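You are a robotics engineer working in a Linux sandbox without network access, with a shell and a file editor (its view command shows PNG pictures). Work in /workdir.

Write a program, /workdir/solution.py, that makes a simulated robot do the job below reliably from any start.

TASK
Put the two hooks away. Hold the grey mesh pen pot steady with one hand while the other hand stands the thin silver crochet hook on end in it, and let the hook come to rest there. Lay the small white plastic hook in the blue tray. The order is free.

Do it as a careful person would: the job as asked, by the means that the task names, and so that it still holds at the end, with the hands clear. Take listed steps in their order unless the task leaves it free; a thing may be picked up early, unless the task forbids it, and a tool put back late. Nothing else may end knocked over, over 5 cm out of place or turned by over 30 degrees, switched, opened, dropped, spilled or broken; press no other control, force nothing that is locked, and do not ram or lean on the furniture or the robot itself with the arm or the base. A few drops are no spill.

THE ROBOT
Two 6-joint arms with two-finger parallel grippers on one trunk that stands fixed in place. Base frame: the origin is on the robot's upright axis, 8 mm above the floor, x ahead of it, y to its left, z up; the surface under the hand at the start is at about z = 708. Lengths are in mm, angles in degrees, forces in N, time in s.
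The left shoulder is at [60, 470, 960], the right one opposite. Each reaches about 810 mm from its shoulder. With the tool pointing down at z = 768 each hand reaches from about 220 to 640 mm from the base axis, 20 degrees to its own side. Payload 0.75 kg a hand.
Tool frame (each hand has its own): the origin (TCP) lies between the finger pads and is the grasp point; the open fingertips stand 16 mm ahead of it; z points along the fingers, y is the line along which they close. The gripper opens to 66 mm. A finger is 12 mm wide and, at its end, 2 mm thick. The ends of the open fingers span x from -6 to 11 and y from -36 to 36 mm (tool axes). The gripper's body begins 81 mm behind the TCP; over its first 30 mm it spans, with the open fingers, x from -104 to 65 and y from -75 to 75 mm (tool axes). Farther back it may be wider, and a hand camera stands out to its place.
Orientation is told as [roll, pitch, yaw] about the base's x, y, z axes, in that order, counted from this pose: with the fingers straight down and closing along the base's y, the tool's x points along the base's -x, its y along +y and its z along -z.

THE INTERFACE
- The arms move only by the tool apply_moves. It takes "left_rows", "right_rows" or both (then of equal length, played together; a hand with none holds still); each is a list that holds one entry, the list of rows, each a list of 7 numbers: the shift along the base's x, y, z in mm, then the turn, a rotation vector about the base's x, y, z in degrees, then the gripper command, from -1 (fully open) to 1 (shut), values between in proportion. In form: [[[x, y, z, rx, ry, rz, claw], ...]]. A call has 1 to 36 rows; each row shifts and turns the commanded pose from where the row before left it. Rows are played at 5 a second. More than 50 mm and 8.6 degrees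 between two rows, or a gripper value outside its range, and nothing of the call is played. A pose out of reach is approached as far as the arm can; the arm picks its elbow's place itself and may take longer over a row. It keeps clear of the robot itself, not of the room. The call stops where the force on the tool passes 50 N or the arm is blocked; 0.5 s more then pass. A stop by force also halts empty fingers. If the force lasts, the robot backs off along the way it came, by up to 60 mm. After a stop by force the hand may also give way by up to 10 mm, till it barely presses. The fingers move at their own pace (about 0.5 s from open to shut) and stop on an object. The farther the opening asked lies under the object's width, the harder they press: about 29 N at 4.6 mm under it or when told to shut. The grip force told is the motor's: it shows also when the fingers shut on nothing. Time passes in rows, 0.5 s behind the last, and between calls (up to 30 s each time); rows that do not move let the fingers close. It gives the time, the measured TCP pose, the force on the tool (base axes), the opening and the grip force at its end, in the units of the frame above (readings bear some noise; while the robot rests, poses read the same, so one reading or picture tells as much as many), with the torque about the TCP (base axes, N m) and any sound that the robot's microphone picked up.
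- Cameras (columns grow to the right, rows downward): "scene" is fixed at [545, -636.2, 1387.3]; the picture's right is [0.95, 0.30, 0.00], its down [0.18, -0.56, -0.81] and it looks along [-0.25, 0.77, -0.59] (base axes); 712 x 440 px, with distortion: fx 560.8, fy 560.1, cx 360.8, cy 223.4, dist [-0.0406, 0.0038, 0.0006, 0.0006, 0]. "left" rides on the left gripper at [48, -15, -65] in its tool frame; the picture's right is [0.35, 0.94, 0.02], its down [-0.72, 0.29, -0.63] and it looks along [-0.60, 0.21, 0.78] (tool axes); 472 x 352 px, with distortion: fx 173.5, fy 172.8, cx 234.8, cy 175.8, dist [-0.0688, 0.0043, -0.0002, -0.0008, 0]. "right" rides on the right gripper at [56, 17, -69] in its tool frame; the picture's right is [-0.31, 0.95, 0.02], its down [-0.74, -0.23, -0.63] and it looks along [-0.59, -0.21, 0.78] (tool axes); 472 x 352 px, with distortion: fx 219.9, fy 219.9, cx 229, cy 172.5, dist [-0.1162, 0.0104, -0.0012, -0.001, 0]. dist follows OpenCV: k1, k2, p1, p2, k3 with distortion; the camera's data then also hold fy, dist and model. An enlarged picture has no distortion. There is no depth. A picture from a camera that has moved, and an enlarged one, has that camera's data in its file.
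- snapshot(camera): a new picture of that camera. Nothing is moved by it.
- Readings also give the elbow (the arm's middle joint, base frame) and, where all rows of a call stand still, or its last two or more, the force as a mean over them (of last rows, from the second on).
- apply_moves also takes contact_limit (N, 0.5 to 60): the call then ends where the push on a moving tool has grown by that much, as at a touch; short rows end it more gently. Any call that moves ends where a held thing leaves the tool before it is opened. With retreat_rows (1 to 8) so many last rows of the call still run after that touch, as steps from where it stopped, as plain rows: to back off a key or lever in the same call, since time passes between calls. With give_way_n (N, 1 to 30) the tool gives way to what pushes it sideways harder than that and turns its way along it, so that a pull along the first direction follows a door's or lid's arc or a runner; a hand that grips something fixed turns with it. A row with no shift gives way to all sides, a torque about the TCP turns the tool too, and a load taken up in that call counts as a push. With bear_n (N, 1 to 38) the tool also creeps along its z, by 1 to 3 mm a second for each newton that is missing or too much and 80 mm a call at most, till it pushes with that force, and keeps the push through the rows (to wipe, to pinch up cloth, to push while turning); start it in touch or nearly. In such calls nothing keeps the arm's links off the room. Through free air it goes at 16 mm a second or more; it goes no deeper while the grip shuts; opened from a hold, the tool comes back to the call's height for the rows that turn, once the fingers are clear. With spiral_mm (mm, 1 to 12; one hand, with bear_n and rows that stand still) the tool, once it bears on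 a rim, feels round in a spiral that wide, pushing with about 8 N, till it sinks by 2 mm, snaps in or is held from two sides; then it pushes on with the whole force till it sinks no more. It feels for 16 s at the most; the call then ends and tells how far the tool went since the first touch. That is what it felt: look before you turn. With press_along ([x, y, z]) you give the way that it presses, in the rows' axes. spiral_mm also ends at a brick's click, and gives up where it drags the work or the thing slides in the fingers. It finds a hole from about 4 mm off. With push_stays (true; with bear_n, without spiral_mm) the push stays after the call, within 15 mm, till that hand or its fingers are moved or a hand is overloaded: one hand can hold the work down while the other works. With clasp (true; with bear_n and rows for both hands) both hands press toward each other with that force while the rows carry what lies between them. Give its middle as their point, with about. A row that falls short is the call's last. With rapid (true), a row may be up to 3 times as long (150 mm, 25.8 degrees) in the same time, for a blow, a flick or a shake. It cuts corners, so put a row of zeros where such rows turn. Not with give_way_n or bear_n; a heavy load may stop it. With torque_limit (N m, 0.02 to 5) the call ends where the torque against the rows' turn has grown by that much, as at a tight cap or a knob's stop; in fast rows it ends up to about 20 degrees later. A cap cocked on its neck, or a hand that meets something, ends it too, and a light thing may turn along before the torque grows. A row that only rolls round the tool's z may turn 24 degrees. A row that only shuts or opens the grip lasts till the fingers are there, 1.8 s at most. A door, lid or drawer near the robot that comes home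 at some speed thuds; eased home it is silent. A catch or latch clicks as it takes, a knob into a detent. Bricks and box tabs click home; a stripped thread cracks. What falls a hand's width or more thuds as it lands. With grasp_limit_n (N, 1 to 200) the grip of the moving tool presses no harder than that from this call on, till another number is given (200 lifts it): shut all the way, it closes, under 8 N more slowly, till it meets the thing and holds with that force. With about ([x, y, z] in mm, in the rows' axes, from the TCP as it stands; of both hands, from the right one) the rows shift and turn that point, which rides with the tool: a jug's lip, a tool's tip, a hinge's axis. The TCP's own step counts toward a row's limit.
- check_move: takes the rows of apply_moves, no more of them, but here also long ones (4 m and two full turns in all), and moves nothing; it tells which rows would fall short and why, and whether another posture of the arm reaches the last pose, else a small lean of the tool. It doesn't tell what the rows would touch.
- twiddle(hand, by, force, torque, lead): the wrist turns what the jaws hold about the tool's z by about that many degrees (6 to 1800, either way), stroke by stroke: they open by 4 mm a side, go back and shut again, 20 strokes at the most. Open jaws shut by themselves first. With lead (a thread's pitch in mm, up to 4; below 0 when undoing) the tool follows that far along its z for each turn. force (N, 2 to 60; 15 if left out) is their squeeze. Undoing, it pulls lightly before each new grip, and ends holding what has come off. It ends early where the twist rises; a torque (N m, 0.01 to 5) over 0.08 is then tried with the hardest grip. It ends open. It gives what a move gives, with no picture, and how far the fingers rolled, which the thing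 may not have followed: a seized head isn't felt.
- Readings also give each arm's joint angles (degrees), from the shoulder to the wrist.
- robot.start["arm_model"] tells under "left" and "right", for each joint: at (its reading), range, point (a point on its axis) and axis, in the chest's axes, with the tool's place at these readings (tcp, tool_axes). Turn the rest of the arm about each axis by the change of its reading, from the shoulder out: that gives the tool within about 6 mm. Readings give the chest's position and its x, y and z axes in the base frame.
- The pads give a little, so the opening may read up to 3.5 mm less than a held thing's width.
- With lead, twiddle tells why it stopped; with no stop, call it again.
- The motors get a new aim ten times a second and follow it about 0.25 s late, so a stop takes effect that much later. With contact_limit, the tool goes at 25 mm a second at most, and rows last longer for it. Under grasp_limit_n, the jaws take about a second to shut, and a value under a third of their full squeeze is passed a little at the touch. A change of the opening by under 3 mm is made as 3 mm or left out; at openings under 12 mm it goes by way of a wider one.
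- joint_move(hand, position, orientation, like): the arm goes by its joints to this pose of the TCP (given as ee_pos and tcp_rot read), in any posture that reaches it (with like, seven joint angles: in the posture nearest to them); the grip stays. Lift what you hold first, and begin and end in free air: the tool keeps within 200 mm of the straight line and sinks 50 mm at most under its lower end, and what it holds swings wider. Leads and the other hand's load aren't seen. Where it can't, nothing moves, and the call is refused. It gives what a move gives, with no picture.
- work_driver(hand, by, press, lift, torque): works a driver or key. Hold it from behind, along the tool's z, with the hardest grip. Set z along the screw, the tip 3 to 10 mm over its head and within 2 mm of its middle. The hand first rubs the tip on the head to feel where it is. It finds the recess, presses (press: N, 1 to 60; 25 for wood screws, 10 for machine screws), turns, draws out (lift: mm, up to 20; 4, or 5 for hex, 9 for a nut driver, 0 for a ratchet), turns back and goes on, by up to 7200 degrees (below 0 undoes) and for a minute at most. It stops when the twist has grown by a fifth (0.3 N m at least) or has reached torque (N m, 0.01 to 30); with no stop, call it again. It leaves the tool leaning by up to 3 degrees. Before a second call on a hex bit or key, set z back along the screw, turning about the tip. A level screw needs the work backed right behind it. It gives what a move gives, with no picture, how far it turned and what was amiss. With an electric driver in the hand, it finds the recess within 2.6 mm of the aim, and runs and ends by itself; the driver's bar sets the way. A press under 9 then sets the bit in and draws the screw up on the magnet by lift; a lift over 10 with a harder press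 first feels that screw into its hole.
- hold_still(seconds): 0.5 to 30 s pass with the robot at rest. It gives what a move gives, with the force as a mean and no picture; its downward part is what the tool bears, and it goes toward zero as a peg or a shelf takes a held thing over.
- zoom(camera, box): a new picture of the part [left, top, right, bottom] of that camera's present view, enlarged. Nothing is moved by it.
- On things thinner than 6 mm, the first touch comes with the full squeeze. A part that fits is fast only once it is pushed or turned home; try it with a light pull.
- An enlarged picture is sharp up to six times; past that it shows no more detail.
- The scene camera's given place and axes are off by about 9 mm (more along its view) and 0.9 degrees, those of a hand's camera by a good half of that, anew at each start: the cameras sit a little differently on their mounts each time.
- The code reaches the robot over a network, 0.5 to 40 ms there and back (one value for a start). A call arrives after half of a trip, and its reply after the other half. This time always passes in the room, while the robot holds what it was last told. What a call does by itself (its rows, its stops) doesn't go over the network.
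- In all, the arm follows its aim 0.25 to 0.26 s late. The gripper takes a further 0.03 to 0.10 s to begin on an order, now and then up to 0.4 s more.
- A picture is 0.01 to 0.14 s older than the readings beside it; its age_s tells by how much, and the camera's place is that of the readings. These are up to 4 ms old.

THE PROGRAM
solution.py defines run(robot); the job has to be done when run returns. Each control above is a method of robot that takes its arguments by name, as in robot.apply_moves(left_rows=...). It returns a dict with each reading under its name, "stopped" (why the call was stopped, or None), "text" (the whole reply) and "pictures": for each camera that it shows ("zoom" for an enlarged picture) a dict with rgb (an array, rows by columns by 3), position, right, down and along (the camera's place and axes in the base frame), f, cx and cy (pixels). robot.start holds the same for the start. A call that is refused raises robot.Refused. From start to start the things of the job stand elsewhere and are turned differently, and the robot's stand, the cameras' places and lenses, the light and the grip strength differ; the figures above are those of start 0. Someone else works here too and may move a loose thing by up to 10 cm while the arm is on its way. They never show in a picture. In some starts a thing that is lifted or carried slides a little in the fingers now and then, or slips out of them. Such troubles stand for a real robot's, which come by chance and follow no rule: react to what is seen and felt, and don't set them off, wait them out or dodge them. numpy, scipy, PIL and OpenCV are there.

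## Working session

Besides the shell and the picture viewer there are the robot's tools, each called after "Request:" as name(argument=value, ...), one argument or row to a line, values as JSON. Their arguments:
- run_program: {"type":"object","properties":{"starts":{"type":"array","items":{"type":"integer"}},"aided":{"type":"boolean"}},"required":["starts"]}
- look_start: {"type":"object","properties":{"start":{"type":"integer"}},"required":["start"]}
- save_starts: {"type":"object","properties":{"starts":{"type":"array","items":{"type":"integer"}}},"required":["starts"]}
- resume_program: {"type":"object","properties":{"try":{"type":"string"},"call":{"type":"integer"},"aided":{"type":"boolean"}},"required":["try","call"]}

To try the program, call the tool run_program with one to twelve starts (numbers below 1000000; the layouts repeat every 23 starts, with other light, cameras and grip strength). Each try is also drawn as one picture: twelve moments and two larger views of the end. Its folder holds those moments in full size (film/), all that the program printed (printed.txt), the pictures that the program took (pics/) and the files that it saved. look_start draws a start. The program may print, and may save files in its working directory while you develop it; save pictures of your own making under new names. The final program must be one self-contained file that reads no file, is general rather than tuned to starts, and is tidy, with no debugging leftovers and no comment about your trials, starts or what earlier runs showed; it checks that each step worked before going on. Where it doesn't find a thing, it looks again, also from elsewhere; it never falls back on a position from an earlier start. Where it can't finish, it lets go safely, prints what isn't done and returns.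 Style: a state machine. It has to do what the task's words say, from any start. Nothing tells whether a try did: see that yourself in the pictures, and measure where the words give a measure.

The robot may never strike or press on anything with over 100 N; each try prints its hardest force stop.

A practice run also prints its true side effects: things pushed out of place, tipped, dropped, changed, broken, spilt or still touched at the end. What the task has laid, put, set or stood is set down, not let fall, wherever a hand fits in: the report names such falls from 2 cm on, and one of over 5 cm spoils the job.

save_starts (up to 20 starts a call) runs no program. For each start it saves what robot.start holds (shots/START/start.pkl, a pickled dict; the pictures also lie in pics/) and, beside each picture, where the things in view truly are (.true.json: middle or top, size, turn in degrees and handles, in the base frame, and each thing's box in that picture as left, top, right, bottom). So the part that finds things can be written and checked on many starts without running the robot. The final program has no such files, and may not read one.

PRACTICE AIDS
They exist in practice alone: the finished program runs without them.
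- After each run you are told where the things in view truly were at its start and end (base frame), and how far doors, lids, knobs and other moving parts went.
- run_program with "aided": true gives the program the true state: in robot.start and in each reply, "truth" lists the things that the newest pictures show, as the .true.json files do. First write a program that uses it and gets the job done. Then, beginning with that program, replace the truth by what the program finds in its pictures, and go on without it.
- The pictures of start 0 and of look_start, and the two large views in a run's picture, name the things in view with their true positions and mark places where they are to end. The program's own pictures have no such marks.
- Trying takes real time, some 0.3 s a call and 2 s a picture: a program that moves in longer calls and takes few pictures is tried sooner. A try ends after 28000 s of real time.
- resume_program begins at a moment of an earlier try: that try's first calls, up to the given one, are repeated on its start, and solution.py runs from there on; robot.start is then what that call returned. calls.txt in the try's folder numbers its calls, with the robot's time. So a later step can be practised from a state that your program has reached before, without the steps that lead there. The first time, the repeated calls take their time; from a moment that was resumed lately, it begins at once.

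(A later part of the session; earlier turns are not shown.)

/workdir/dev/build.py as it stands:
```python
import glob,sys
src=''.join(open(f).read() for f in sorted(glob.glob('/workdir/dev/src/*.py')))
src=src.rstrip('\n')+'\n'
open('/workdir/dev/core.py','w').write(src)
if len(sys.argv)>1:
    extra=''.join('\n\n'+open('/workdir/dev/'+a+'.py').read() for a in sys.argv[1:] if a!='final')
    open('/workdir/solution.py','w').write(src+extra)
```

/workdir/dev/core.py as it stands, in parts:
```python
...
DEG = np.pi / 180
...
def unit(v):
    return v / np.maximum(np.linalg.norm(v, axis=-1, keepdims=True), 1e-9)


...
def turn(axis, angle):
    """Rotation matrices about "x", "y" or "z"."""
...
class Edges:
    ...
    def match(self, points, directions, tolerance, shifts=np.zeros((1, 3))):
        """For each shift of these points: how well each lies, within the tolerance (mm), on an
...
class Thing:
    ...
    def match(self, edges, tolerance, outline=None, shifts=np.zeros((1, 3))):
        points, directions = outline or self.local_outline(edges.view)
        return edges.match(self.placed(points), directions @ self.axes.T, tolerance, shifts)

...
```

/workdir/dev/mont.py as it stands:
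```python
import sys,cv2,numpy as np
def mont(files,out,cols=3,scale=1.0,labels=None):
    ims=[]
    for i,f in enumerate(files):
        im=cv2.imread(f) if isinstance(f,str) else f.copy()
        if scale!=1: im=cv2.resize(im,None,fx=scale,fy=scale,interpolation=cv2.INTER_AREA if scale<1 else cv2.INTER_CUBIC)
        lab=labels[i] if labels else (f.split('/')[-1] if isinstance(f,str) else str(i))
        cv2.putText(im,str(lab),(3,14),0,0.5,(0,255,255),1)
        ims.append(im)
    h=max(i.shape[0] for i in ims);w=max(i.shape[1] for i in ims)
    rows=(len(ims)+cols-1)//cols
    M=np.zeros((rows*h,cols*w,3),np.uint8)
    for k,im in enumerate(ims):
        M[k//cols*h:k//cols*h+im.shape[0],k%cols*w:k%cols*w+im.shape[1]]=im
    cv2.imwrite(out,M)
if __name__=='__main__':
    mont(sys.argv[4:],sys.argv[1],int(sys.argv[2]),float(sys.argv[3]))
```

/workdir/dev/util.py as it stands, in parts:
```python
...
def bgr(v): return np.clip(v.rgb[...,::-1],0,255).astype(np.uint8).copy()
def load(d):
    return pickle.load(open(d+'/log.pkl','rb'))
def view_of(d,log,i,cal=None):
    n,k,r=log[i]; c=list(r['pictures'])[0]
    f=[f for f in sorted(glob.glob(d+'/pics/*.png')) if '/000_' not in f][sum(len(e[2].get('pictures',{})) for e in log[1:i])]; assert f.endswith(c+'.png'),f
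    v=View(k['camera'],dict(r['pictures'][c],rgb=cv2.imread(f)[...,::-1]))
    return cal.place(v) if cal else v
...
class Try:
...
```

View /workdir/runs/052_start4013/film.png

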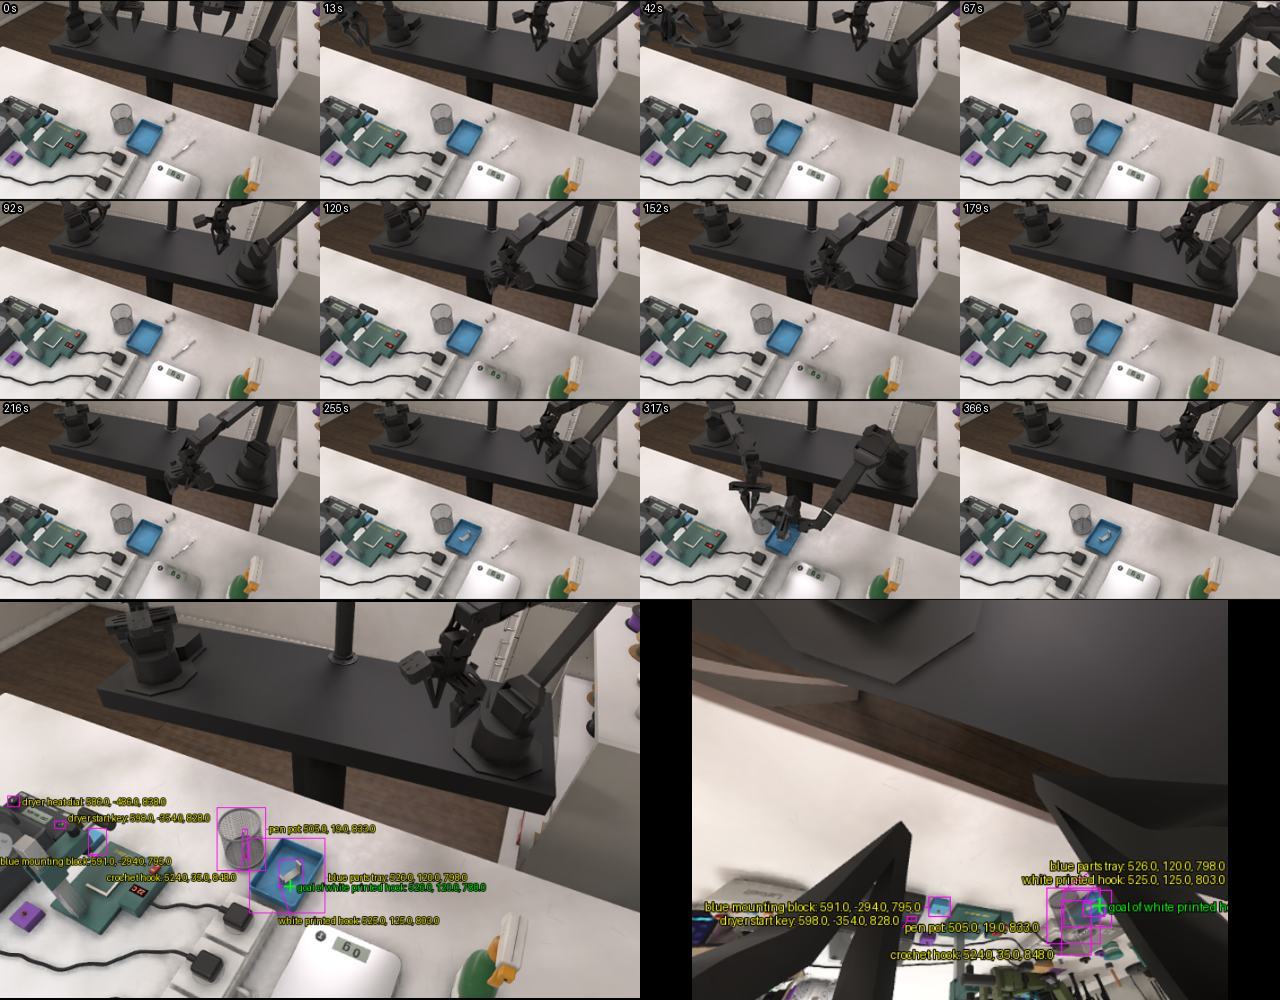

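```bash
cd /workdir/dev && cp /workdir/solution.py final_052.py && rm -rf src_052 && cp -r src src_052 && python3 build.py devlog trace
```

```text
(no output)
```

Request:
run_program(
  starts=[4013,4016],
  aided=true,
)

```text
start 4013: the program ran to its end; ended at 395 s after 262 calls; force stops 0; side effects: none; picture: runs/053_start4013/film.png
truly, at the start (base frame, mm): pen pot middle [501.0, 23.0, 833.0], turned -105.0 degrees; crochet hook middle [520.0, 278.0, 787.0], turned -150.0 degrees; pot top [501.0, 23.0, 789.0], turned -105.0 degrees; white printed hook middle [405.0, 188.0, 799.0], turned -31.0 degrees; blue parts tray top [525.0, 125.0, 788.0], turned -97.0 degrees; blue parts tray middle [525.0, 125.0, 798.0], turned -7.0 degrees; press heater switch middle [615.0, -111.0, 819.0], turned to -12.0 degrees (shut -12.0, open 12.0)
truly, at the end (base frame, mm): pen pot middle [504.0, 23.0, 833.0], turned -109.0 degrees; crochet hook middle [529.0, 20.0, 848.0], turned -8.0 degrees; pot top [504.0, 23.0, 789.0], turned -109.0 degrees; white printed hook middle [525.0, 117.0, 803.0], turned -46.0 degrees; blue parts tray top [526.0, 115.0, 788.0], turned -98.0 degrees; dryer start key middle [598.0, -354.0, 828.0], slid to -0.0 (shut 0.0, open 2.0); dryer heat dial middle [586.0, -486.0, 838.0], turned to 0.0 degrees (shut 0.0, open 90.0); blue mounting block middle [591.0, -294.0, 795.0], turned -5.0 degrees; blue parts tray middle [526.0, 115.0, 798.0], turned -8.0 degrees
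truly, parts that move: press heater switch turns from -12 (shut) to 12 (open) degrees: -12 at the start, -12 to -12 on the way, -12 at the end; press handle slides from 0 (shut) to 46 (open) mm: -0 at the start, -0 to -0 on the way, -0 at the end; dryer start key slides from 0 (shut) to 2 (open) mm: -0 at the start, -0 to -0 on the way, -0 at the end; dryer lid turns from 0 (shut) to 100 (open) degrees: -0 at the start, -0 to -0 on the way, -0 at the end; dryer heat dial turns from 0 (shut) to 90 (open) degrees: 0 at the start, 0 to 0 on the way, 0 at the end; brass insert slides from 0 (shut) to 5 (open) mm: 0 at the start, 0 to 0 on the way, 0 at the end; plate cleaner bottle trigger turns from 0 (shut) to 20 (open) degrees: -0 at the start, -0 to -0 on the way, -0 at the end; kitchen scale tare button slides from 0 (shut) to 2 (open) mm: -0 at the start, -0 to -0 on the way, -0 at the end
Setback in PICK_WHITE_HOOK: the white hook is not in the fingers.
Setback in PICK_WHITE_HOOK: the white hook is not in the fingers.
Setback in PICK_WHITE_HOOK: the white hook is not in the fingers.
Setback in PICK_WHITE_HOOK: the white hook is not in the fingers.

start 4016: the program ran to its end; ended at 289 s after 191 calls; force stops 0; side effects: none; picture: runs/053_start4016/film.png
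truly, at the start (base frame, mm): pen pot middle [462.0, -26.0, 856.0], turned 111.0 degrees; crochet hook middle [432.0, 442.0, 808.0], turned -107.0 degrees; pot top [462.0, -26.0, 809.0], turned 111.0 degrees; white printed hook middle [342.0, 319.0, 821.0], turned -178.0 degrees; blue parts tray top [520.0, 177.0, 808.0], turned 20.0 degrees; plate cleaner bottle trigger middle [583.0, 501.0, 994.0], turned to -0.0 degrees (shut 0.0, open 20.0); blue parts tray middle [520.0, 177.0, 820.0], turned 110.0 degrees; plate cleaner bottle middle [554.0, 516.0, 923.0], turned 152.0 degrees; press heater switch middle [647.0, -35.0, 841.0], turned to -12.0 degrees (shut -12.0, open 12.0); kitchen scale tare button middle [591.0, 298.0, 825.0], slid to -0.0 (shut 0.0, open 2.0); press cord middle [670.0, 64.0, 826.0]; press handle middle [725.0, -112.0, 955.0], slid to -0.0 (shut 0.0, open 47.0); press plug middle [651.0, 171.0, 849.0], turned 5.0 degrees; insert press middle [713.0, -92.0, 918.0], turned 5.0 degrees; blue mounting block middle [657.0, -224.0, 816.0], turned 5.0 degrees; kitchen scale middle [679.0, 359.0, 815.0], turned -88.0 degrees
truly, at the end (base frame, mm): pen pot middle [462.0, -23.0, 856.0], turned 108.0 degrees; crochet hook middle [441.0, -21.0, 868.0], turned 25.0 degrees; pot top [462.0, -23.0, 809.0], turned 108.0 degrees; white printed hook middle [521.0, 176.0, 825.0], turned 147.0 degrees; blue parts tray top [522.0, 176.0, 808.0], turned 20.0 degrees; plate cleaner bottle middle [554.0, 516.0, 923.0], turned 152.0 degrees; plate cleaner bottle trigger middle [583.0, 501.0, 994.0], turned to -0.0 degrees (shut 0.0, open 20.0); blue parts tray middle [522.0, 176.0, 820.0], turned 110.0 degrees; kitchen scale tare button middle [591.0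, 298.0, 825.0], slid to -0.0 (shut 0.0, open 2.0)
truly, parts that move: plate cleaner bottle trigger turns from 0 (shut) to 20 (open) degrees: -0 at the start, -0 to -0 on the way, -0 at the end; press heater switch turns from -12 (shut) to 12 (open) degrees: -12 at the start, -12 to -12 on the way, -12 at the end; kitchen scale tare button slides from 0 (shut) to 2 (open) mm: -0 at the start, -0 to -0 on the way, -0 at the end; press handle slides from 0 (shut) to 47 (open) mm: -0 at the start, -0 to -0 on the way, -0 at the end; brass insert slides from 0 (shut) to 5 (open) mm: 0 at the start, 0 to 0 on the way, 0 at the end
Setback in PICK_WHITE_HOOK: the white hook is no longer under the hand.
```

```bash
cd /workdir/dev && sed -n 1,125p ../runs/053_start4013/out.txt | grep -v "examine scene 15 -> <pen\|crochet hook \[" | cut -c1-190; echo; grep -n "in_pot" -B2 ../runs/053_start4016/out.txt | cut -c1-170
```

```text
[4] sight_tray scene 0.03490658503988659 -> True [513.5 119.8 781.7] L127.0 err [-11.5  -5.2  -3.4]
[4] find_tray -> State.CALIBRATE =========== t=7.7
[8] sight_tray right 0.24434609527920614 -> True [520.1 122.  797.5] L124.6 err [-4.9 -3.  12.3]
[13] sight_tray right 0.10471975511965978 -> True [527.8 121.6 787.4] L125.8 err [ 2.8 -3.4  2.3]
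[17] sight_tray right 0.10471975511965978 -> True [527.2 121.8 786. ] L125.6 err [ 2.2 -3.2  0.9]
[21] sight_tray right 0.10471975511965978 -> True [526.3 122.2 786.7] L125.7 err [ 1.3 -2.8  1.6]
[25] sight_tray right 0.10471975511965978 -> True [527.  122.6 786.2] L126.0 err [ 2.  -2.4  1.1]
[31] sight_tray left 0.24434609527920614 -> True [527.3 123.6 786.2] L126.0 err [ 2.3 -1.4  1.1]
[35] sight_tray left 0.10471975511965978 -> True [527.  126.1 785.5] L126.2 err [2.  1.1 0.4]
[39] sight_tray left 0.10471975511965978 -> True [526.6 126.1 785.5] L126.3 err [1.6 1.1 0.4]
[43] sight_tray left 0.10471975511965978 -> True [526.3 126.1 786.2] L126.2 err [1.3 1.1 1.1]
[47] sight_tray left 0.10471975511965978 -> True [526.1 126.  786.6] L126.0 err [1.1 1.  1.5]
[49] sight_tray scene 0.10471975511965978 -> True [526.1 126.1 786.5] L126.0 err [1.1 1.1 1.4]
[49] worst_misfit -> 0.655206158703684 
[49] calibrate -> State.SURVEY =========== t=90.2
[51] follow_tray scene -> True [525.9 125.8 786.5] L126.0 err [0.9 0.8 1.4]
[60] examine scene 6 -> <pen pot [506.8  27.4 835.6] yaw0 up[0. 0. 1.] s98.1 sc0.71 err [5.8 4.4 2.6]> 
[61] examine scene 6 -> <white hook [406.1 188.3 801.3] yaw-30 up[0. 0. 1.] s98.1 sc0.76 err [1.1 0.3 2.3]> 
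[62] search Pot,WhiteHook,CrochetHook -> None 
[62] survey -> State.CHOOSE =========== t=91.3
[62] choose -> State.PICK_WHITE_HOOK =========== t=91.3
[62] best to grasp the white hook -> <pose [392.  204.8 813.2] z[-0.1 -0.2 -1. ] gap24 cost4.0> 
[62] best to see the white hook -> <pose [393.2 207.7 961.1] z[ 0.1 -0.2 -1. ] gap66 cost0.8> 
[65] examine left 24 -> <white hook [404.2 187.7 801.3] yaw-31 up[0. 0. 1.] s98.1 sc0.48 err [-0.8 -0.3  2.3]> 
[66] examine left 6 -> <white hook [399.1 188.5 808.9] yaw150 up[-1.  0.  0.] s98.1 sc0.59 err [-5.9  0.5  9.9]> 
[66] confirm left WhiteHook -> <white hook [399.1 188.5 808.9] yaw150 up[-1.  0.  0.] s98.1 sc0.59 err [-5.9  0.5  9.9]> 
[66] best to grasp the white hook -> <pose [400.5 187.7 842.9] z[ 0.2 -0.1 -1. ] gap36 cost1.7> 
[69] last_look left WhiteHook -> <white hook [395.  193.5 808.9] yaw148 up[-1.  0.  0.] s98.1 sc0.63 err [-10.    5.5   9.9]> 
[71] reach_for left WhiteHook  45 -> <pose [396.3 192.6 842.9] z[ 0.1 -0.1 -1. ] gap36 cost1.7> q[-38.8  17.9 103.4   1.6  49.1  -8.4]
[73] !! close_on <white hook [395.  193.5 808.9] yaw148 up[-1.  0.  0.] s98.1 sc0.63 err [-10.    5.5   9.9]> 20 -> Setback the white hook is not in the fingers
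[73] !! pick_white_hook -> Setback the white hook is not in the fingers
[79] recover -> State.SURVEY =========== t=139.0
[81] follow_tray scene -> True [525.8 125.8 786.5] L126.0 err [0.8 0.8 1.4]
[83] examine scene 15 -> <white hook [406.5 188.3 801.3] yaw-30 up[0. 0. 1.] s98.3 sc0.77 err [1.5 0.3 2.3]> 
[84] search Pot,WhiteHook,CrochetHook -> None 
[84] survey -> State.CHOOSE =========== t=141.1
[84] choose -> State.PICK_WHITE_HOOK =========== t=141.1
[84] best to grasp the white hook -> <pose [392.4 204.8 813.3] z[-0.1 -0.1 -1. ] gap24 cost4.0> 
[84] best to see the white hook -> <pose [393.6 207.6 961.1] z[ 0.1 -0.2 -1. ] gap66 cost0.8> 
[87] examine left 24 -> <white hook [404.1 187.5 801.3] yaw-31 up[0. 0. 1.] s98.3 sc0.47 err [-0.9 -0.5  2.3]> 
[88] examine left 6 -> <white hook [397.2 189.1 795.5] yaw-27 up[-0.3  0.  -1. ] s98.3 sc0.58 err [-7.8  1.1 -3.5]> 
[88] confirm left WhiteHook -> <white hook [397.2 189.1 795.5] yaw-27 up[-0.3  0.  -1. ] s98.3 sc0.58 err [-7.8  1.1 -3.5]> 
[88] best to grasp the white hook -> <pose [399.2 188.1 821.5] z[ 0.3 -0.2 -0.9] gap36 cost4.7> 
[91] last_look left WhiteHook -> <white hook [400.3 190.2 795.5] yaw-30 up[-0.3  0.  -1. ] s98.3 sc0.55 err [-4.7  2.2 -3.5]> 
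[94] reach_for left WhiteHook  45 -> <pose [402.2 189.1 821.5] z[ 0.3 -0.2 -0.9] gap36 cost4.7> q[-40.2  17.2 111.7   7.   31.7 -15.2]
[96] !! close_on <white hook [400.3 190.2 795.5] yaw-30 up[-0.3  0.  -1. ] s98.3 sc0.55 err [-4.7  2.2 -3.5]> 20 -> Setback the white hook is not in the fingers
[96] !! pick_white_hook -> Setback the white hook is not in the fingers
[102] recover -> State.SURVEY =========== t=171.9
[103] follow_tray scene -> True [525.8 125.8 786.5] L126.0 err [0.8 0.8 1.4]
[105] examine scene 15 -> <white hook [406.2 188.2 801.3] yaw-30 up[0. 0. 1.] s98.2 sc0.72 err [1.2 0.2 2.3]> 
[106] search Pot,WhiteHook,CrochetHook -> None 
[106] survey -> State.CHOOSE =========== t=171.9
[106] choose -> State.PICK_WHITE_HOOK =========== t=171.9
[106] best to grasp the white hook -> <pose [392.1 204.8 813.3] z[-0.1 -0.1 -1. ] gap24 cost4.0> 
[106] best to see the white hook -> <pose [393.3 207.6 961.1] z[ 0.1 -0.2 -1. ] gap66 cost0.8> 
[109] examine left 24 -> <white hook [404.1 187.4 801.3] yaw-30 up[0. 0. 1.] s98.2 sc0.48 err [-0.9 -0.6  2.3]> 
[110] examine left 6 -> <white hook [398.8 188.6 808.9] yaw150 up[-1.  0.  0.] s98.2 sc0.64 err [-6.2  0.6  9.9]> 
[110] confirm left WhiteHook -> <white hook [398.8 188.6 808.9] yaw150 up[-1.  0.  0.] s98.2 sc0.64 err [-6.2  0.6  9.9]> 
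[110] best to grasp the white hook -> <pose [402.6 186.4 842.5] z[ 0. -0. -1.] gap36 cost4.1> 
[113] last_look left WhiteHook -> <white hook [399.  191.5 808.9] yaw150 up[-1.  0.  0.] s98.2 sc0.63 err [-6.   3.5  9.9]> 
[115] reach_for left WhiteHook  45 -> <pose [402.8 189.3 842.5] z[ 0. -0. -1.] gap36 cost4.1> q[-38.1  24.3  92.5   0.   63.   -8.2]
[117] !! close_on <white hook [399.  191.5 808.9] yaw150 up[-1.  0.  0.] s98.2 sc0.63 err [-6.   3.5  9.9]> 20 -> Setback the white hook is not in the fingers
[117] !! pick_white_hook -> Setback the white hook is not in the fingers
[123] recover -> State.SURVEY =========== t=202.5
[124] follow_tray scene -> True [525.9 125.8 786.5] L126.0 err [0.9 0.8 1.4]
[126] examine scene 15 -> <white hook [406.5 188.4 801.3] yaw-30 up[0. 0. 1.] s98.3 sc0.75 err [1.5 0.4 2.3]> 
[127] search Pot,WhiteHook,CrochetHook -> None 
[127] survey -> State.CHOOSE =========== t=202.5
[127] choose -> State.PICK_WHITE_HOOK =========== t=202.5
[127] best to grasp the white hook -> <pose [392.4 204.9 813.3] z[-0.1 -0.1 -1. ] gap24 cost4.0> 
[127] best to see the white hook -> <pose [393.6 207.7 961.1] z[ 0.1 -0.2 -1. ] gap66 cost0.8> 
[130] examine left 24 -> <white hook [404.2 187.  801.3] yaw-29 up[0. 0. 1.] s98.3 sc0.40 err [-0.8 -1.   2.3]> 
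[131] examine left 6 -> <white hook [399.6 188.4 808.9] yaw149 up[-1.  0.  0.] s98.3 sc0.59 err [-5.4  0.4  9.9]> 
[131] confirm left WhiteHook -> <white hook [399.6 188.4 808.9] yaw149 up[-1.  0.  0.] s98.3 sc0.59 err [-5.4  0.4  9.9]> 
[131] best to grasp the white hook -> <pose [407.8 183.5 840. ] z[-0.3  0.2 -0.9] gap36 cost5.2> 
[134] last_look left WhiteHook -> <white hook [402.7 189.  808.9] yaw148 up[-1.  0.  0.] s98.3 sc0.78 err [-2.3  1.   9.9]> 
[136] reach_for left WhiteHook  45 -> <pose [410.8 183.9 840. ] z[-0.3  0.2 -0.9] gap36 cost5.2> q[-37.4  39.9  67.6  -2.3  92.2  -5.4]
[139] !! close_on <white hook [402.7 189.  808.9] yaw148 up[-1.  0.  0.] s98.3 sc0.78 err [-2.3  1.   9.9]> 20 -> Setback the white hook is not in the fingers
[139] !! pick_white_hook -> Setback the white hook is not in the fingers
[145] recover -> State.SURVEY =========== t=235.9
[146] follow_tray scene -> True [525.9 125.8 786.5] L126.0 err [0.9 0.8 1.4]
[148] examine scene 15 -> <white hook [406.2 188.3 801.3] yaw-30 up[0. 0. 1.] s98.3 sc0.74 err [1.2 0.3 2.3]> 
[149] search Pot,WhiteHook,CrochetHook -> None 
[149] survey -> State.CHOOSE =========== t=235.9
[149] choose -> State.PICK_WHITE_HOOK =========== t=235.9
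[149] best to grasp the white hook -> <pose [392.1 204.7 813.3] z[-0.1 -0.2 -1. ] gap24 cost4.0> 
[149] best to see the white hook -> <pose [393.3 207.6 961.1] z[ 0.1 -0.2 -1. ] gap66 cost0.8> 
[152] examine left 24 -> <white hook [404.3 187.3 801.3] yaw-30 up[0. 0. 1.] s98.3 sc0.53 err [-0.7 -0.7  2.3]> 
[152] confirm left WhiteHook -> <white hook [404.3 187.3 801.3] yaw-30 up[0. 0. 1.] s98.3 sc0.53 err [-0.7 -0.7  2.3]> 
[152] best to grasp the white hook -> <pose [390.  203.7 813.3] z[-0.1 -0.2 -1. ] gap24 cost4.0> 
[155] last_look left WhiteHook -> <white hook [404.3 187.5 801.3] yaw-31 up[0. 0. 1.] s98.3 sc0.82 err [-0.7 -0.5  2.3]> 
[160] reach_for left WhiteHook  45 -> <pose [390.4 204.1 813.3] z[-0.1 -0.1 -1. ] gap24 cost4.0> q[-33.1  24.1 100.  -12.   56.  -85.6]
[163] close_on 20 -> None gap 3.0 at [389.4 204.1 812.1]
[164] pick_white_hook -> State.LAY_WHITE_HOOK =========== t=258.3
[164] best to reach into the tray -> <pose [510.9 142.5 815. ] z[-0.1 -0.2 -1. ] gap21 cost3.4> 
[167] follow_tray left -> False [525.9 125.8 786.5] L126.0 err [-0.1  9.8  1.4]
[168] follow_tray scene -> True [526.  116.4 786.5] L126.1 err [0.  0.4 1.4]
[168] best to reach into the tray -> <pose [515.9 136.4 815. ] z[-0.1 -0.1 -1. ] gap21 cost3.7> 
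[171] follow_tray left -> True [525.8 115.9 786.5] L126.7 err [-0.2 -0.1  1.5]
[177] touch_down True off [ 0.7 -0.1  3.8] steps [ 2.8  3.3  1.7  0.8 -0. ] F [4.  4.3 3.3 4.5 8.4 8.9]
[182] lay_white_hook -> State.SURVEY =========== t=281.8
[185] follow_tray scene -> True [526.5 116.1 786.5] L126.1 err [0.5 1.1 1.4]
[187] examine scene 15 -> <white hook [524.9 117.5 801.3] yaw-46 up[0. 0. 1.] s98.5 sc0.69 err [-0.1  0.5 -1.7]> 
[188] search Pot,WhiteHook,CrochetHook -> None 
[188] survey -> State.CHOOSE =========== t=287.6
[188] choose -> State.HOLD_POT =========== t=287.6
[188] best to grasp the pen pot -> <pose [509.5  -9.4 886.7] z[ 0.5  0.1 -0.9] gap28 cost4.7> 
[188] best to see the pen pot -> <pose [484.8 -33.5 981. ] z[ 0.3  0.2 -0.9] gap66 cost1.8> 
[191] examine right 24 -> <pen pot [504.4  20.8 834.4] yaw0 up[0. 0. 1.] s95.8 sc0.68 err [ 3.4 -2.2  1.4]> 
[191] confirm right Pot -> <pen pot [504.4  20.8 834.4] yaw0 up[0. 0. 1.] s95.8 sc0.68 err [ 3.4 -2.2  1.4]> 
[191] best to grasp the pen pot -> <pose [506.7 -15.3 884. ] z[ 0.5  0.1 -0.9] gap28 cost4.9> 
[195] last_look right Pot -> <pen pot [504.8  21.9 834.4] yaw0 up[0. 0. 1.] s95.8 sc0.70 err [ 3.8 -1.1  1.4]> 
[200] reach_for right Pot  35 -> <pose [507.  -14.2 884. ] z[ 0.5  0.1 -0.9] gap28 cost4.9> q[  51.6   47.4   50.5  -20.7   59.  -136.2]
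[203] close_on 7 -> None gap 4.8 at [508.  -14.1 883.7]

91-[187] best to see the pen pot -> <pose [ 425.   -70.6 1010.8] z[ 0.1  0.1 -1. ] gap66 cost4.6> 
92-[190] examine right 15 -> <pen pot [461.5 -31.2 857.8] yaw0 up[0. 0. 1.] s100.5 sc0.67 err [-0.5 -8.2  1.8]> 
93:[190] in_pot right <crochet hook [441.  -18.  871.6] yaw150 up[1.  0.  0.3] s100.5 sc0.58 err [0.  3.  3.6]>
94:[191] rod_in_pot right -> True 
```

```bash
cd /workdir/dev && sed -n '/^class Hand/,$p' src/60_arm.py; sed -n '/def plan_white_hook/,/^def /p;/def white_hook_grasps/,/^def /p' src/80_plans.py
```

```text
class Hand(Arm):
    """An arm that takes hold of things."""
    EMPTY = 1.5  # fingers that are nearer together than this hold nothing

    def __init__(self, *arguments):
        super().__init__(*arguments)
        self.thing = self.grasp = None  # the held thing as it lay, and the tool's pose then

    @property
    def holds(self):
        return self.thing is not None and self.gap > self.EMPTY

    @property
    def held(self):
        """The held thing in the tool frame."""
        return self.thing.within(self.grasp.tcp, self.grasp.axes)

    def check_hold(self):
        if not self.holds:
            raise Setback(f"the {self.thing.NAME} is not in the fingers")

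    def close_on(self, thing, force):
        self.grip(0, force)
        self.thing, self.grasp = thing, Poses(*self.pose, self.gap + 18, 0.0)
        self.check_hold()

    def lift(self, by):
        del self.room.solids[self.thing.NAME]
        self.load = self.held.balls()
        self.rise(by)
        self.check_hold()

    def bring_over(self, pose, height, margin=30.0):
        self.travel(self.joints(pose.tcp + UP * height, pose.axes), margin)
        self.settle(pose.tcp + UP * height, pose.axes, within=3.5)

    def set_down(self, pose):
        """Lower the held thing from above this pose till it bears, and let go. Returns it."""
        self.check_hold()
        if not self.touch_down(pose.tcp, pose.axes, firmly=isinstance(self.thing, Pot)):
            raise Setback(f"the {self.thing.NAME} found nothing to rest on")
        self.check_hold()
        self.send([[0, 0, 5, 0, 0, 0]])
        thing = self.thing.carried(self.grasp, pose.tcp, pose.axes)
        self.let_go(pose.gap)
        return thing

    def let_go(self, gap=0.0):
        """Open the shut fingers by stages, so that what they held settles gently."""
        self.thing, self.load = None, NO_LOAD
        if self.claw == 1:
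            for opening in (self.gap + 9, self.gap + 14, max(self.gap + 19, gap)):
                self.grip(opening)


def white_hook_grasps(arm, hook):
    spots, headings, widths = map(np.array, zip(*hook.pinches()))
    spots[:, 2] = np.maximum(spots[:, 2] - 3, hook.bottom + 5)
    k, flip, lean, cant = choices(range(len(spots)), (0, np.pi), np.arange(-30, 31, 10),
                                  np.arange(-20, 21, 10))
    axes = pinch_axes(headings[k] + flip, lean * DEG, cant * DEG)
    cost = (lean / 25) ** 2 + (cant / 8) ** 2 + widths[k] / 10
    return Poses(spots[k] - axes @ TIP, axes, widths[k] + 20, cost).weighed(arm, 45, (hook.NAME,))


def laying_poses(arm, grasp, thing, places, yaws):
def plan_white_hook(arm, hook, tray):
    """The grasps of the white hook, each with the cost of laying it down as well."""
    grasps = white_hook_grasps(arm, hook).ranked(16)
    grasps.cost += [poses_in_tray(arm, grasp, hook, tray).cost.min() for grasp in grasps]
    return grasps


def rim_grasps(arm, pot, depth=10.0):
```

```bash
cd /workdir/dev && sed -n '/^class Poses/,/^def pinch_axes/p;/^def looking_poses/,/^def [a-k,m-z]/p' src/80_plans.py; grep -n "failures" src/*.py; python3 - <<'EOF'
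from util import *
t=Try('053_start4013')
ims=[];labs=[]
for i in (61,65,66,69,130,155):
    v=view_of(t.d,t.log,i); ims.append(cv2.resize(bgr(v),(472,352))); labs.append(str(i))
mont(ims,'/workdir/tmp/b.png',3,0.8,labs)
EOF
```

```text
class Poses:
    """Tool poses to choose from, each with the opening to come in with and a cost."""

    def __init__(self, tcp, axes, gap, cost):
        self.tcp, self.axes, self.cost = tcp, axes, cost
        self.gap = np.broadcast_to(gap, np.shape(cost))

    def __getitem__(self, index):
        return Poses(self.tcp[index], self.axes[index], self.gap[index], self.cost[index])

    def ranked(self, count):
        """The cheapest of them, without those that are impossible."""
        order = np.argsort(self.cost)[:count]
        return self[order[np.isfinite(self.cost[order])]]

    @property
    def possible(self):
        return np.isfinite(self.cost).any()

    def best(self, purpose):
        if not self.possible:
            raise NoWay(f"no pose was found {purpose}")
        return self[self.cost.argmin()]

    def weighed(self, arm, rise=0.0, skip=()):
        """With the cost of joints near their ends and of little room, here and higher up."""
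        cost = np.array(self.cost, float)
        for height in {0.0, rise}:
            q = arm.joints(self.tcp + UP * height, self.axes)
            cost += lack(arm.slack(q) / DEG, 10, 0) + 0.1 * (q[:, 3] ** 2 + q[:, 5] ** 2)
            cost += sum(2 * np.exp(-8 * ((q - failed) ** 2).sum(1)) for failed in arm.failures)
            open_ = np.isfinite(cost)
            balls = arm.balls(q[open_], self.gap[open_], NO_LOAD)
            fingers, body = np.split(balls, [2 * len(FINGER_BALLS)], axis=1)
            above = (body[..., 2] - body[..., 3]).min(1) - arm.room.table
            cost[open_] += (lack(arm.room.clearance(fingers, ("table", *skip)), 5, -5)
                            + arm.room.overhang(fingers) / 3
                            + lack(arm.room.clearance(body), 25, 0) + lack(above, 35, 15))
        return Poses(self.tcp, self.axes, self.gap, cost)

    def crowding(self, arm, others, rise=0.0, load=NO_LOAD):
        """For each set of the other arm's balls: the cost of how near the arm and its load come
        to it in each pose and on the way down to it."""
        heights = np.linspace(0, rise, int(rise / 35) + 1)[:, None, None]
        balls = arm.balls(arm.joints(self.tcp + UP * heights, self.axes), self.gap, load)
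        own, carried = np.split(balls, [balls.shape[2] - len(load)], axis=2)
        return np.array([lack(ball_gap(own, other).min(0), 35, 8)
                         + lack(ball_gap(carried, other).min(0), 22, 4)
                         for other in others]).reshape(len(others), len(self.cost))


def lack(value, wanted, least):
    """A cost that grows from nothing at the wanted value to impossible under the least one."""
    short = np.maximum(wanted - value, 0) / (wanted - least)
    return np.where(short > 1, np.inf, 8 * short ** 2)


def pinch_axes(heading, lean, cant):
def looking_poses(arm, target, near, side, leeway):
    """Poses for a clear look at the target, not far from the joint angles near. The leeway tells
    by what angles the look should and must keep to the side (a direction) that is asked for."""
    swing, tilt, roll, far = choices(np.arange(-30, 31, 15), np.arange(-30, 51, 10),
                                     np.arange(-150, 151, 30), (1, 1.25, 1.55, 1.9))
    axes = tool_axes(bearing(target - SHOULDER[arm.side]) + swing * DEG, tilt * DEG, roll * DEG)
    tcp, line = viewing_place(arm, target, axes, far * 230)
    sight = np.insert(target + line[:, None] * np.linspace(0.25, 1, 8)[:, None], 3, 0, axis=2)
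    astray = np.arccos(np.clip(unit(line) @ unit(side), -1, 1))
    cost = (lack(arm.room.clearance(sight, ("table", "unmapped")), 30, -30) + 6 * (far - 1)
            + lack(-astray, -leeway[0], -leeway[1])
            + np.abs(arm.joints(tcp, axes) - near).sum(1))
    looks = Poses(tcp, axes, FULL_GAP, cost).weighed(arm)
    looks.cost += 2 * looks.crowding(arm, [arm.other.balls(arm.other.q)])[0]
    return looks


def white_hook_grasps(arm, hook):
src/60_arm.py:65:        self.failures = []  # postures in which something went wrong
src/60_arm.py:242:        random = np.random.default_rng(len(self.failures))
src/80_plans.py:40:            cost += sum(2 * np.exp(-8 * ((q - failed) ** 2).sum(1)) for failed in arm.failures)
src/90_job.py:277:            hand.failures.append(hand.q)
```

View /workdir/tmp/b.png

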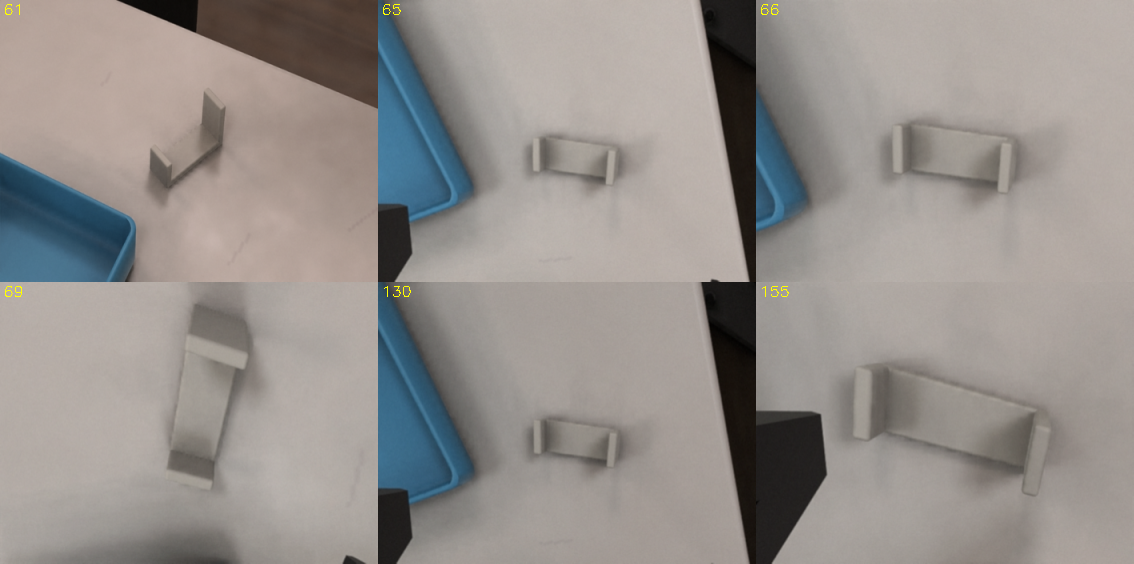

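```bash
cd /workdir/dev && cat > t48.py <<'EOF'
from util import *
import re
rows=[]
for d in sorted(glob.glob('/workdir/runs/0[3-5]*')):
    if not os.path.exists(d+'/out.txt') or not os.path.exists(d+'/log.pkl'): continue
    log=None
    for l in open(d+'/out.txt'):
        m=re.match(r'\[(\d+)\] examine (left|right) 24 -> <white hook \[(.*?)\] yaw(-?\d+) up\[(.*?)\] s([\d.]+) sc(-?[\d.]+) err \[(.*?)\]',l)
        if not m: continue
        f=lambda s:np.array(s.split(),float)
        c,yaw,up,sc,err=f(m[3]),float(m[4]),f(m[5]),float(m[7]),f(m[8])
        if np.linalg.norm(err)>14: continue
        log=log or load(d)[0]
        p=list(log[int(m[1])][2]['pictures'].values())[0]
        e=unit(np.array(p['position'])-c)@turn('z',yaw*DEG)
        rows.append((np.degrees(np.arcsin(abs(e[1]))),np.degrees(np.arcsin(e[0])),sc,up[2],np.linalg.norm(err[:2]),d[14:]))
rows.sort()
A=np.array([r[:5] for r in rows])
np.set_printoptions(precision=2)
for lo,hi in((0,4),(4,8),(8,12),(12,16),(16,20),(20,25),(25,60)):
    s=A[(A[:,0]>=lo)&(A[:,0]<hi)&(A[:,3]>0.9)]
    if len(s): print(lo,hi,len(s),'score',np.percentile(s[:,2],[0,10,50]),'err',np.percentile(s[:,4],[50,90]))
for r in rows:
    if r[2]<0.52 or r[3]<0.9: print(np.array(r[:5]),r[5])
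print('in_pot')
s=[]
for d in sorted(glob.glob('/workdir/runs/0[4-5]*/out.txt')):
    s+=[float(x) for x in re.findall(r'in_pot \w+ <crochet.*? sc(-?[\d.]+)',open(d).read())]
print(np.sort(s))
EOF
python3 t48.py; python3 - <<'EOF'
import sys; sys.path.insert(0,'/workdir/dev')
from util import *
d='/workdir/runs/052_start4016/'
calls=[l.split() for l in open(d+'calls.txt') if l.split()[-1] in('zoom','snapshot')]
fs=[f for f in sorted(glob.glob(d+'pics/*.png')) if '/000_' not in f]
print(len(calls),len(fs))
m={int(c[0]):f for c,f in zip(calls,fs)}
sel=[m[k] for k in (180,183)]+[d+f'pics/{k}_zoom.png' for k in (317,321,430,434,438)]
print(sel)
mont([cv2.resize(cv2.imread(f),(472,352)) for f in sel],'/workdir/tmp/a.png',4,0.8,[f.split('/')[-1] for f in sel])
EOF
```

```text
0 4 2 score [0.31 0.32 0.33] err [0.25 0.46]
4 8 12 score [0.4  0.47 0.53] err [1.18 3.6 ]
8 12 1 score [0.74 0.74 0.74] err [1.1 1.1]
12 16 12 score [0.59 0.61 0.69] err [1.94 3.71]
16 20 18 score [0.54 0.6  0.65] err [1.89 3.42]
20 25 13 score [0.61 0.62 0.67] err [1.91 4.83]
25 60 5 score [0.76 0.77 0.79] err [3.28 5.09]
[0.33 2.54 0.36 1.   0.  ] 050_start91
[0.46 2.44 0.31 1.   0.51] 049_start91
[ 5.65 -7.99  0.4   1.    1.28] 053_start4013
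[ 5.9  -8.12  0.48  1.    1.08] 053_start4013
[ 6.29 -7.67  0.47  1.    1.03] 053_start4013
[ 6.29 -7.91  0.48  1.    0.85] 053_start4013
[ 7.66 -3.05  0.5   1.    1.73] 051_start1005
in_pot
[0.23 0.27 0.27 0.28 0.29 0.31 0.31 0.33 0.35 0.38 0.38 0.39 0.42 0.43 0.44 0.45 0.45 0.47 0.49 0.5  0.5  0.52 0.53 0.54 0.54 0.54 0.54 0.55 0.55 0.56 0.57 0.58 0.58 0.58 0.58 0.59 0.59 0.59 0.6
 0.61 0.61 0.62 0.62 0.62 0.62 0.62 0.63 0.63 0.63 0.63 0.64 0.64 0.64 0.64 0.67 0.69 0.69 0.69 0.69 0.7  0.7  0.75 0.78]
234 234
['/workdir/runs/052_start4016/pics/209_zoom.png', '/workdir/runs/052_start4016/pics/212_zoom.png', '/workdir/runs/052_start4016/pics/317_zoom.png', '/workdir/runs/052_start4016/pics/321_zoom.png', '/workdir/runs/052_start4016/pics/430_zoom.png', '/workdir/runs/052_start4016/pics/434_zoom.png', '/workdir/runs/052_start4016/pics/438_zoom.png']
```

View /workdir/tmp/a.png

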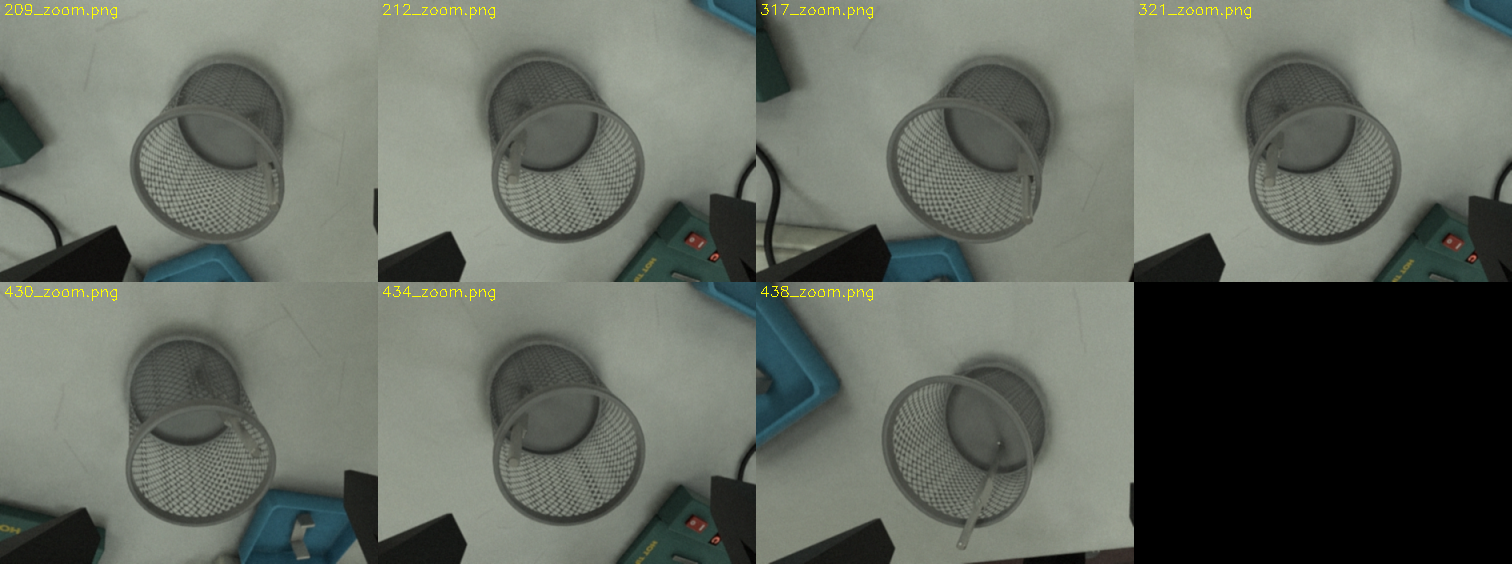

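```bash
cd /workdir/dev && sed -n 58,90p util.py; cat trace.py | head -70; grep -l find_in_pot t*.py
```

```text
class Try:
    def __init__(s,name):
        s.d=name if '/' in name else '/workdir/runs/'+name; s.n=int(name.split('start')[1]); s.log,s.notes=load(s.d); s.start=start_of(s.d,s.log)
        f=Calibration.add_fingers; Calibration.add_fingers=lambda s,v:None; s.cal=Calibration(s.start); Calibration.add_fingers=f
        k=[k for i,t,k in s.notes if t=='calib' and k['tray'] is not None][-1]; s.cal.residuals(np.r_[k['errors'],k['tray']])
    def view(s,i):
        while not s.log[i][2].get('pictures') or 'camera' not in s.log[i][1]: i-=1
        return view_of(s.d,s.log,i,s.cal)
    def truth(s,name,i=None,key='centre'):
        for e in reversed(s.log[:None if i is None else i+1]):
            t=thing(e[2],name,key)
            if t: return t
    def arm(s,side,i):
        import types
        link=types.SimpleNamespace(reading=[e[2] for e in s.log[:i+1] if 'left_ee_pos' in e[2]][-1]); return Arm(side,link,s.cal,Room())
def over(v,ths):
    im=bgr(v)
    for th,col in zip(ths,[(0,0,255),(0,255,0),(255,0,0)]):
        for p in v.project(th.placed(th.local_outline(v)[0])): cv2.circle(im,tuple(np.clip(np.round(p*8),-9999,9999).astype(int)),12,col,-1,cv2.LINE_AA,3)
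    return im
def state(r,i):
    import types
    link=types.SimpleNamespace(reading=[e[2] for e in r.log[:i+1] if 'left_ee_pos' in e[2]][-1]); room=Room()
    L,R=[Hand(s,link,r.cal,room) for s in SHOULDER]; L.other=R; R.other=L
    room.lay_table(r.cal.tray); things={}; first={}
    for j,t,k in r.notes:
        res=k.get('result')
        if j<=i and t in('examine','confirm','last_look') and res and res['score']>0.5:
            things[res['kind']]=mk(res); first.setdefault(res['kind'],mk(res))
    for th in things.values(): room.put(th)
    end=[j for j,t,k in r.notes if t=='calibrate'][-1]
    views=[r.view(j) for j in range(end) if r.log[j][0]=='snapshot']
    room.map_clutter(views,r.cal.tray,first.values())
# ---- development tracing (not part of the final program)
_NAMES={Pot:'pen pot',CrochetHook:'crochet hook',WhiteHook:'white printed hook'}
def _truth(name,key='centre'):
    for e in reversed(SPY.log):
        for t in e[2].get('truth') or []:
            if t['name']==name and key in t: return t
def _err(th):
    t=_truth(_NAMES[type(th)]); return '' if t is None else f'err {th.centre-t["centre"]}'
def _show(x):
    if isinstance(x,Thing): return f'<{x.NAME} {x.centre} yaw{bearing(x.axes[:,0])/DEG:.0f} up{x.axes[2]} s{x.size:.1f} sc{x.score:.2f} {_err(x)}>'
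    if isinstance(x,Arm): return x.side
    if isinstance(x,type): return x.__name__
    if isinstance(x,Poses): return f'<pose {x.tcp} z{x.axes[:,2]} gap{x.gap:.0f} cost{x.cost:.1f}>'
    if isinstance(x,View): return x.camera
    if isinstance(x,list): return ','.join(map(_show,x))
    if callable(x): return ''
    return str(x)
def _trace(cls,name,after=None):
    f=getattr(cls,name,None)
    if f is None: return
    def g(s,*a,**k):
        try: r=f(s,*a,**k)
        except Setback as e:
            say('!!',name,*map(_show,a),'->',type(e).__name__,e); raise
        say(name,*[_show(x) for x in a if not isinstance(x,(Thing,np.ndarray))],'->',_show(r),after(s,*a) if after else ''); note(name,args=[x for x in a if isinstance(x,(Thing,str))],result=r if isinstance(r,Thing) else None)
        return r
    setattr(cls,name,g)
Thing.__reduce__=lambda s:(dict,(dict(s.__dict__,view=None,kind=type(s).__name__),))
def _state(s):
    note('calib',errors=s.calibration.errors,tray=s.calibration.tray.values if s.calibration.tray else None)
    return f'=========== t={s.link.reading["time"]}'
for _s in State: _trace(Job,_s.name.lower(),_state)
def _tray(s,*a):
    t=_truth('blue parts tray','top'); tr=s.tray if isinstance(s,Scout) else s.scout.tray
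    return '' if tr is None else f'{tr.place} L{tr.length:.1f}'+('' if t is None else f' err {tr.floor-t["top"]}')
_trace(Job,'sight_tray',_tray); _trace(Scout,'sight_tray',_tray); _trace(Scout,'follow_tray',_tray)
for _n in('examine','confirm','last_look','search','rod_in_pot','hook_in_tray','in_hand'): _trace(Scout,_n)
_trace(Job,'reach_for',lambda s,a,*r:f'q{a.q/DEG}'); _trace(Hand,'close_on',lambda a,*r:f'gap {a.gap} at {a.pose[0]}')
_trace(Poses,'best'); _trace(Calibration,'worst_misfit')
_fip=find_in_pot
def find_in_pot(p):
    r=_fip(p); say('in_pot',p.view.camera,_show(r)); return r
_td=Arm.touch_down
def _td2(s,tcp,*a,**k):
    n=len(SPY.log); r=_td(s,tcp,*a,**k); z=[e[2][s.side+'_ee_pos'][2] for e in SPY.log[n-1:] if s.side+'_ee_pos' in e[2]]
    say('touch_down',r,'off',s.pose[0]-tcp,'steps',-np.diff(z),'F',np.array([e[2][s.side+'_force'][2] for e in SPY.log[n:] if s.side+'_force' in e[2]])); return r
Arm.touch_down=_td2

def _peek(s,tag):
    if not isinstance(s.thing,CrochetHook): return
    for h in(s,s.other): SPY.snapshot(camera=h.side); note('peek '+tag,held=s.held,side=s.side)
    tcp,ax=s.pose; t=_truth('crochet hook'); p=_truth('pen pot')
    if t: say('peek',tag,'rod err',tcp+ax@s.held.centre-t['centre'],t['foot_top_z'],'pot',p['centre'],p['yaw'],p['tilt'],'gap',s.gap)
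_sd=Hand.set_down
def _sd2(s,pose):
    _peek(s,'above'); return _sd(s,pose)
Hand.set_down=_sd2
t32.py
trace.py
```

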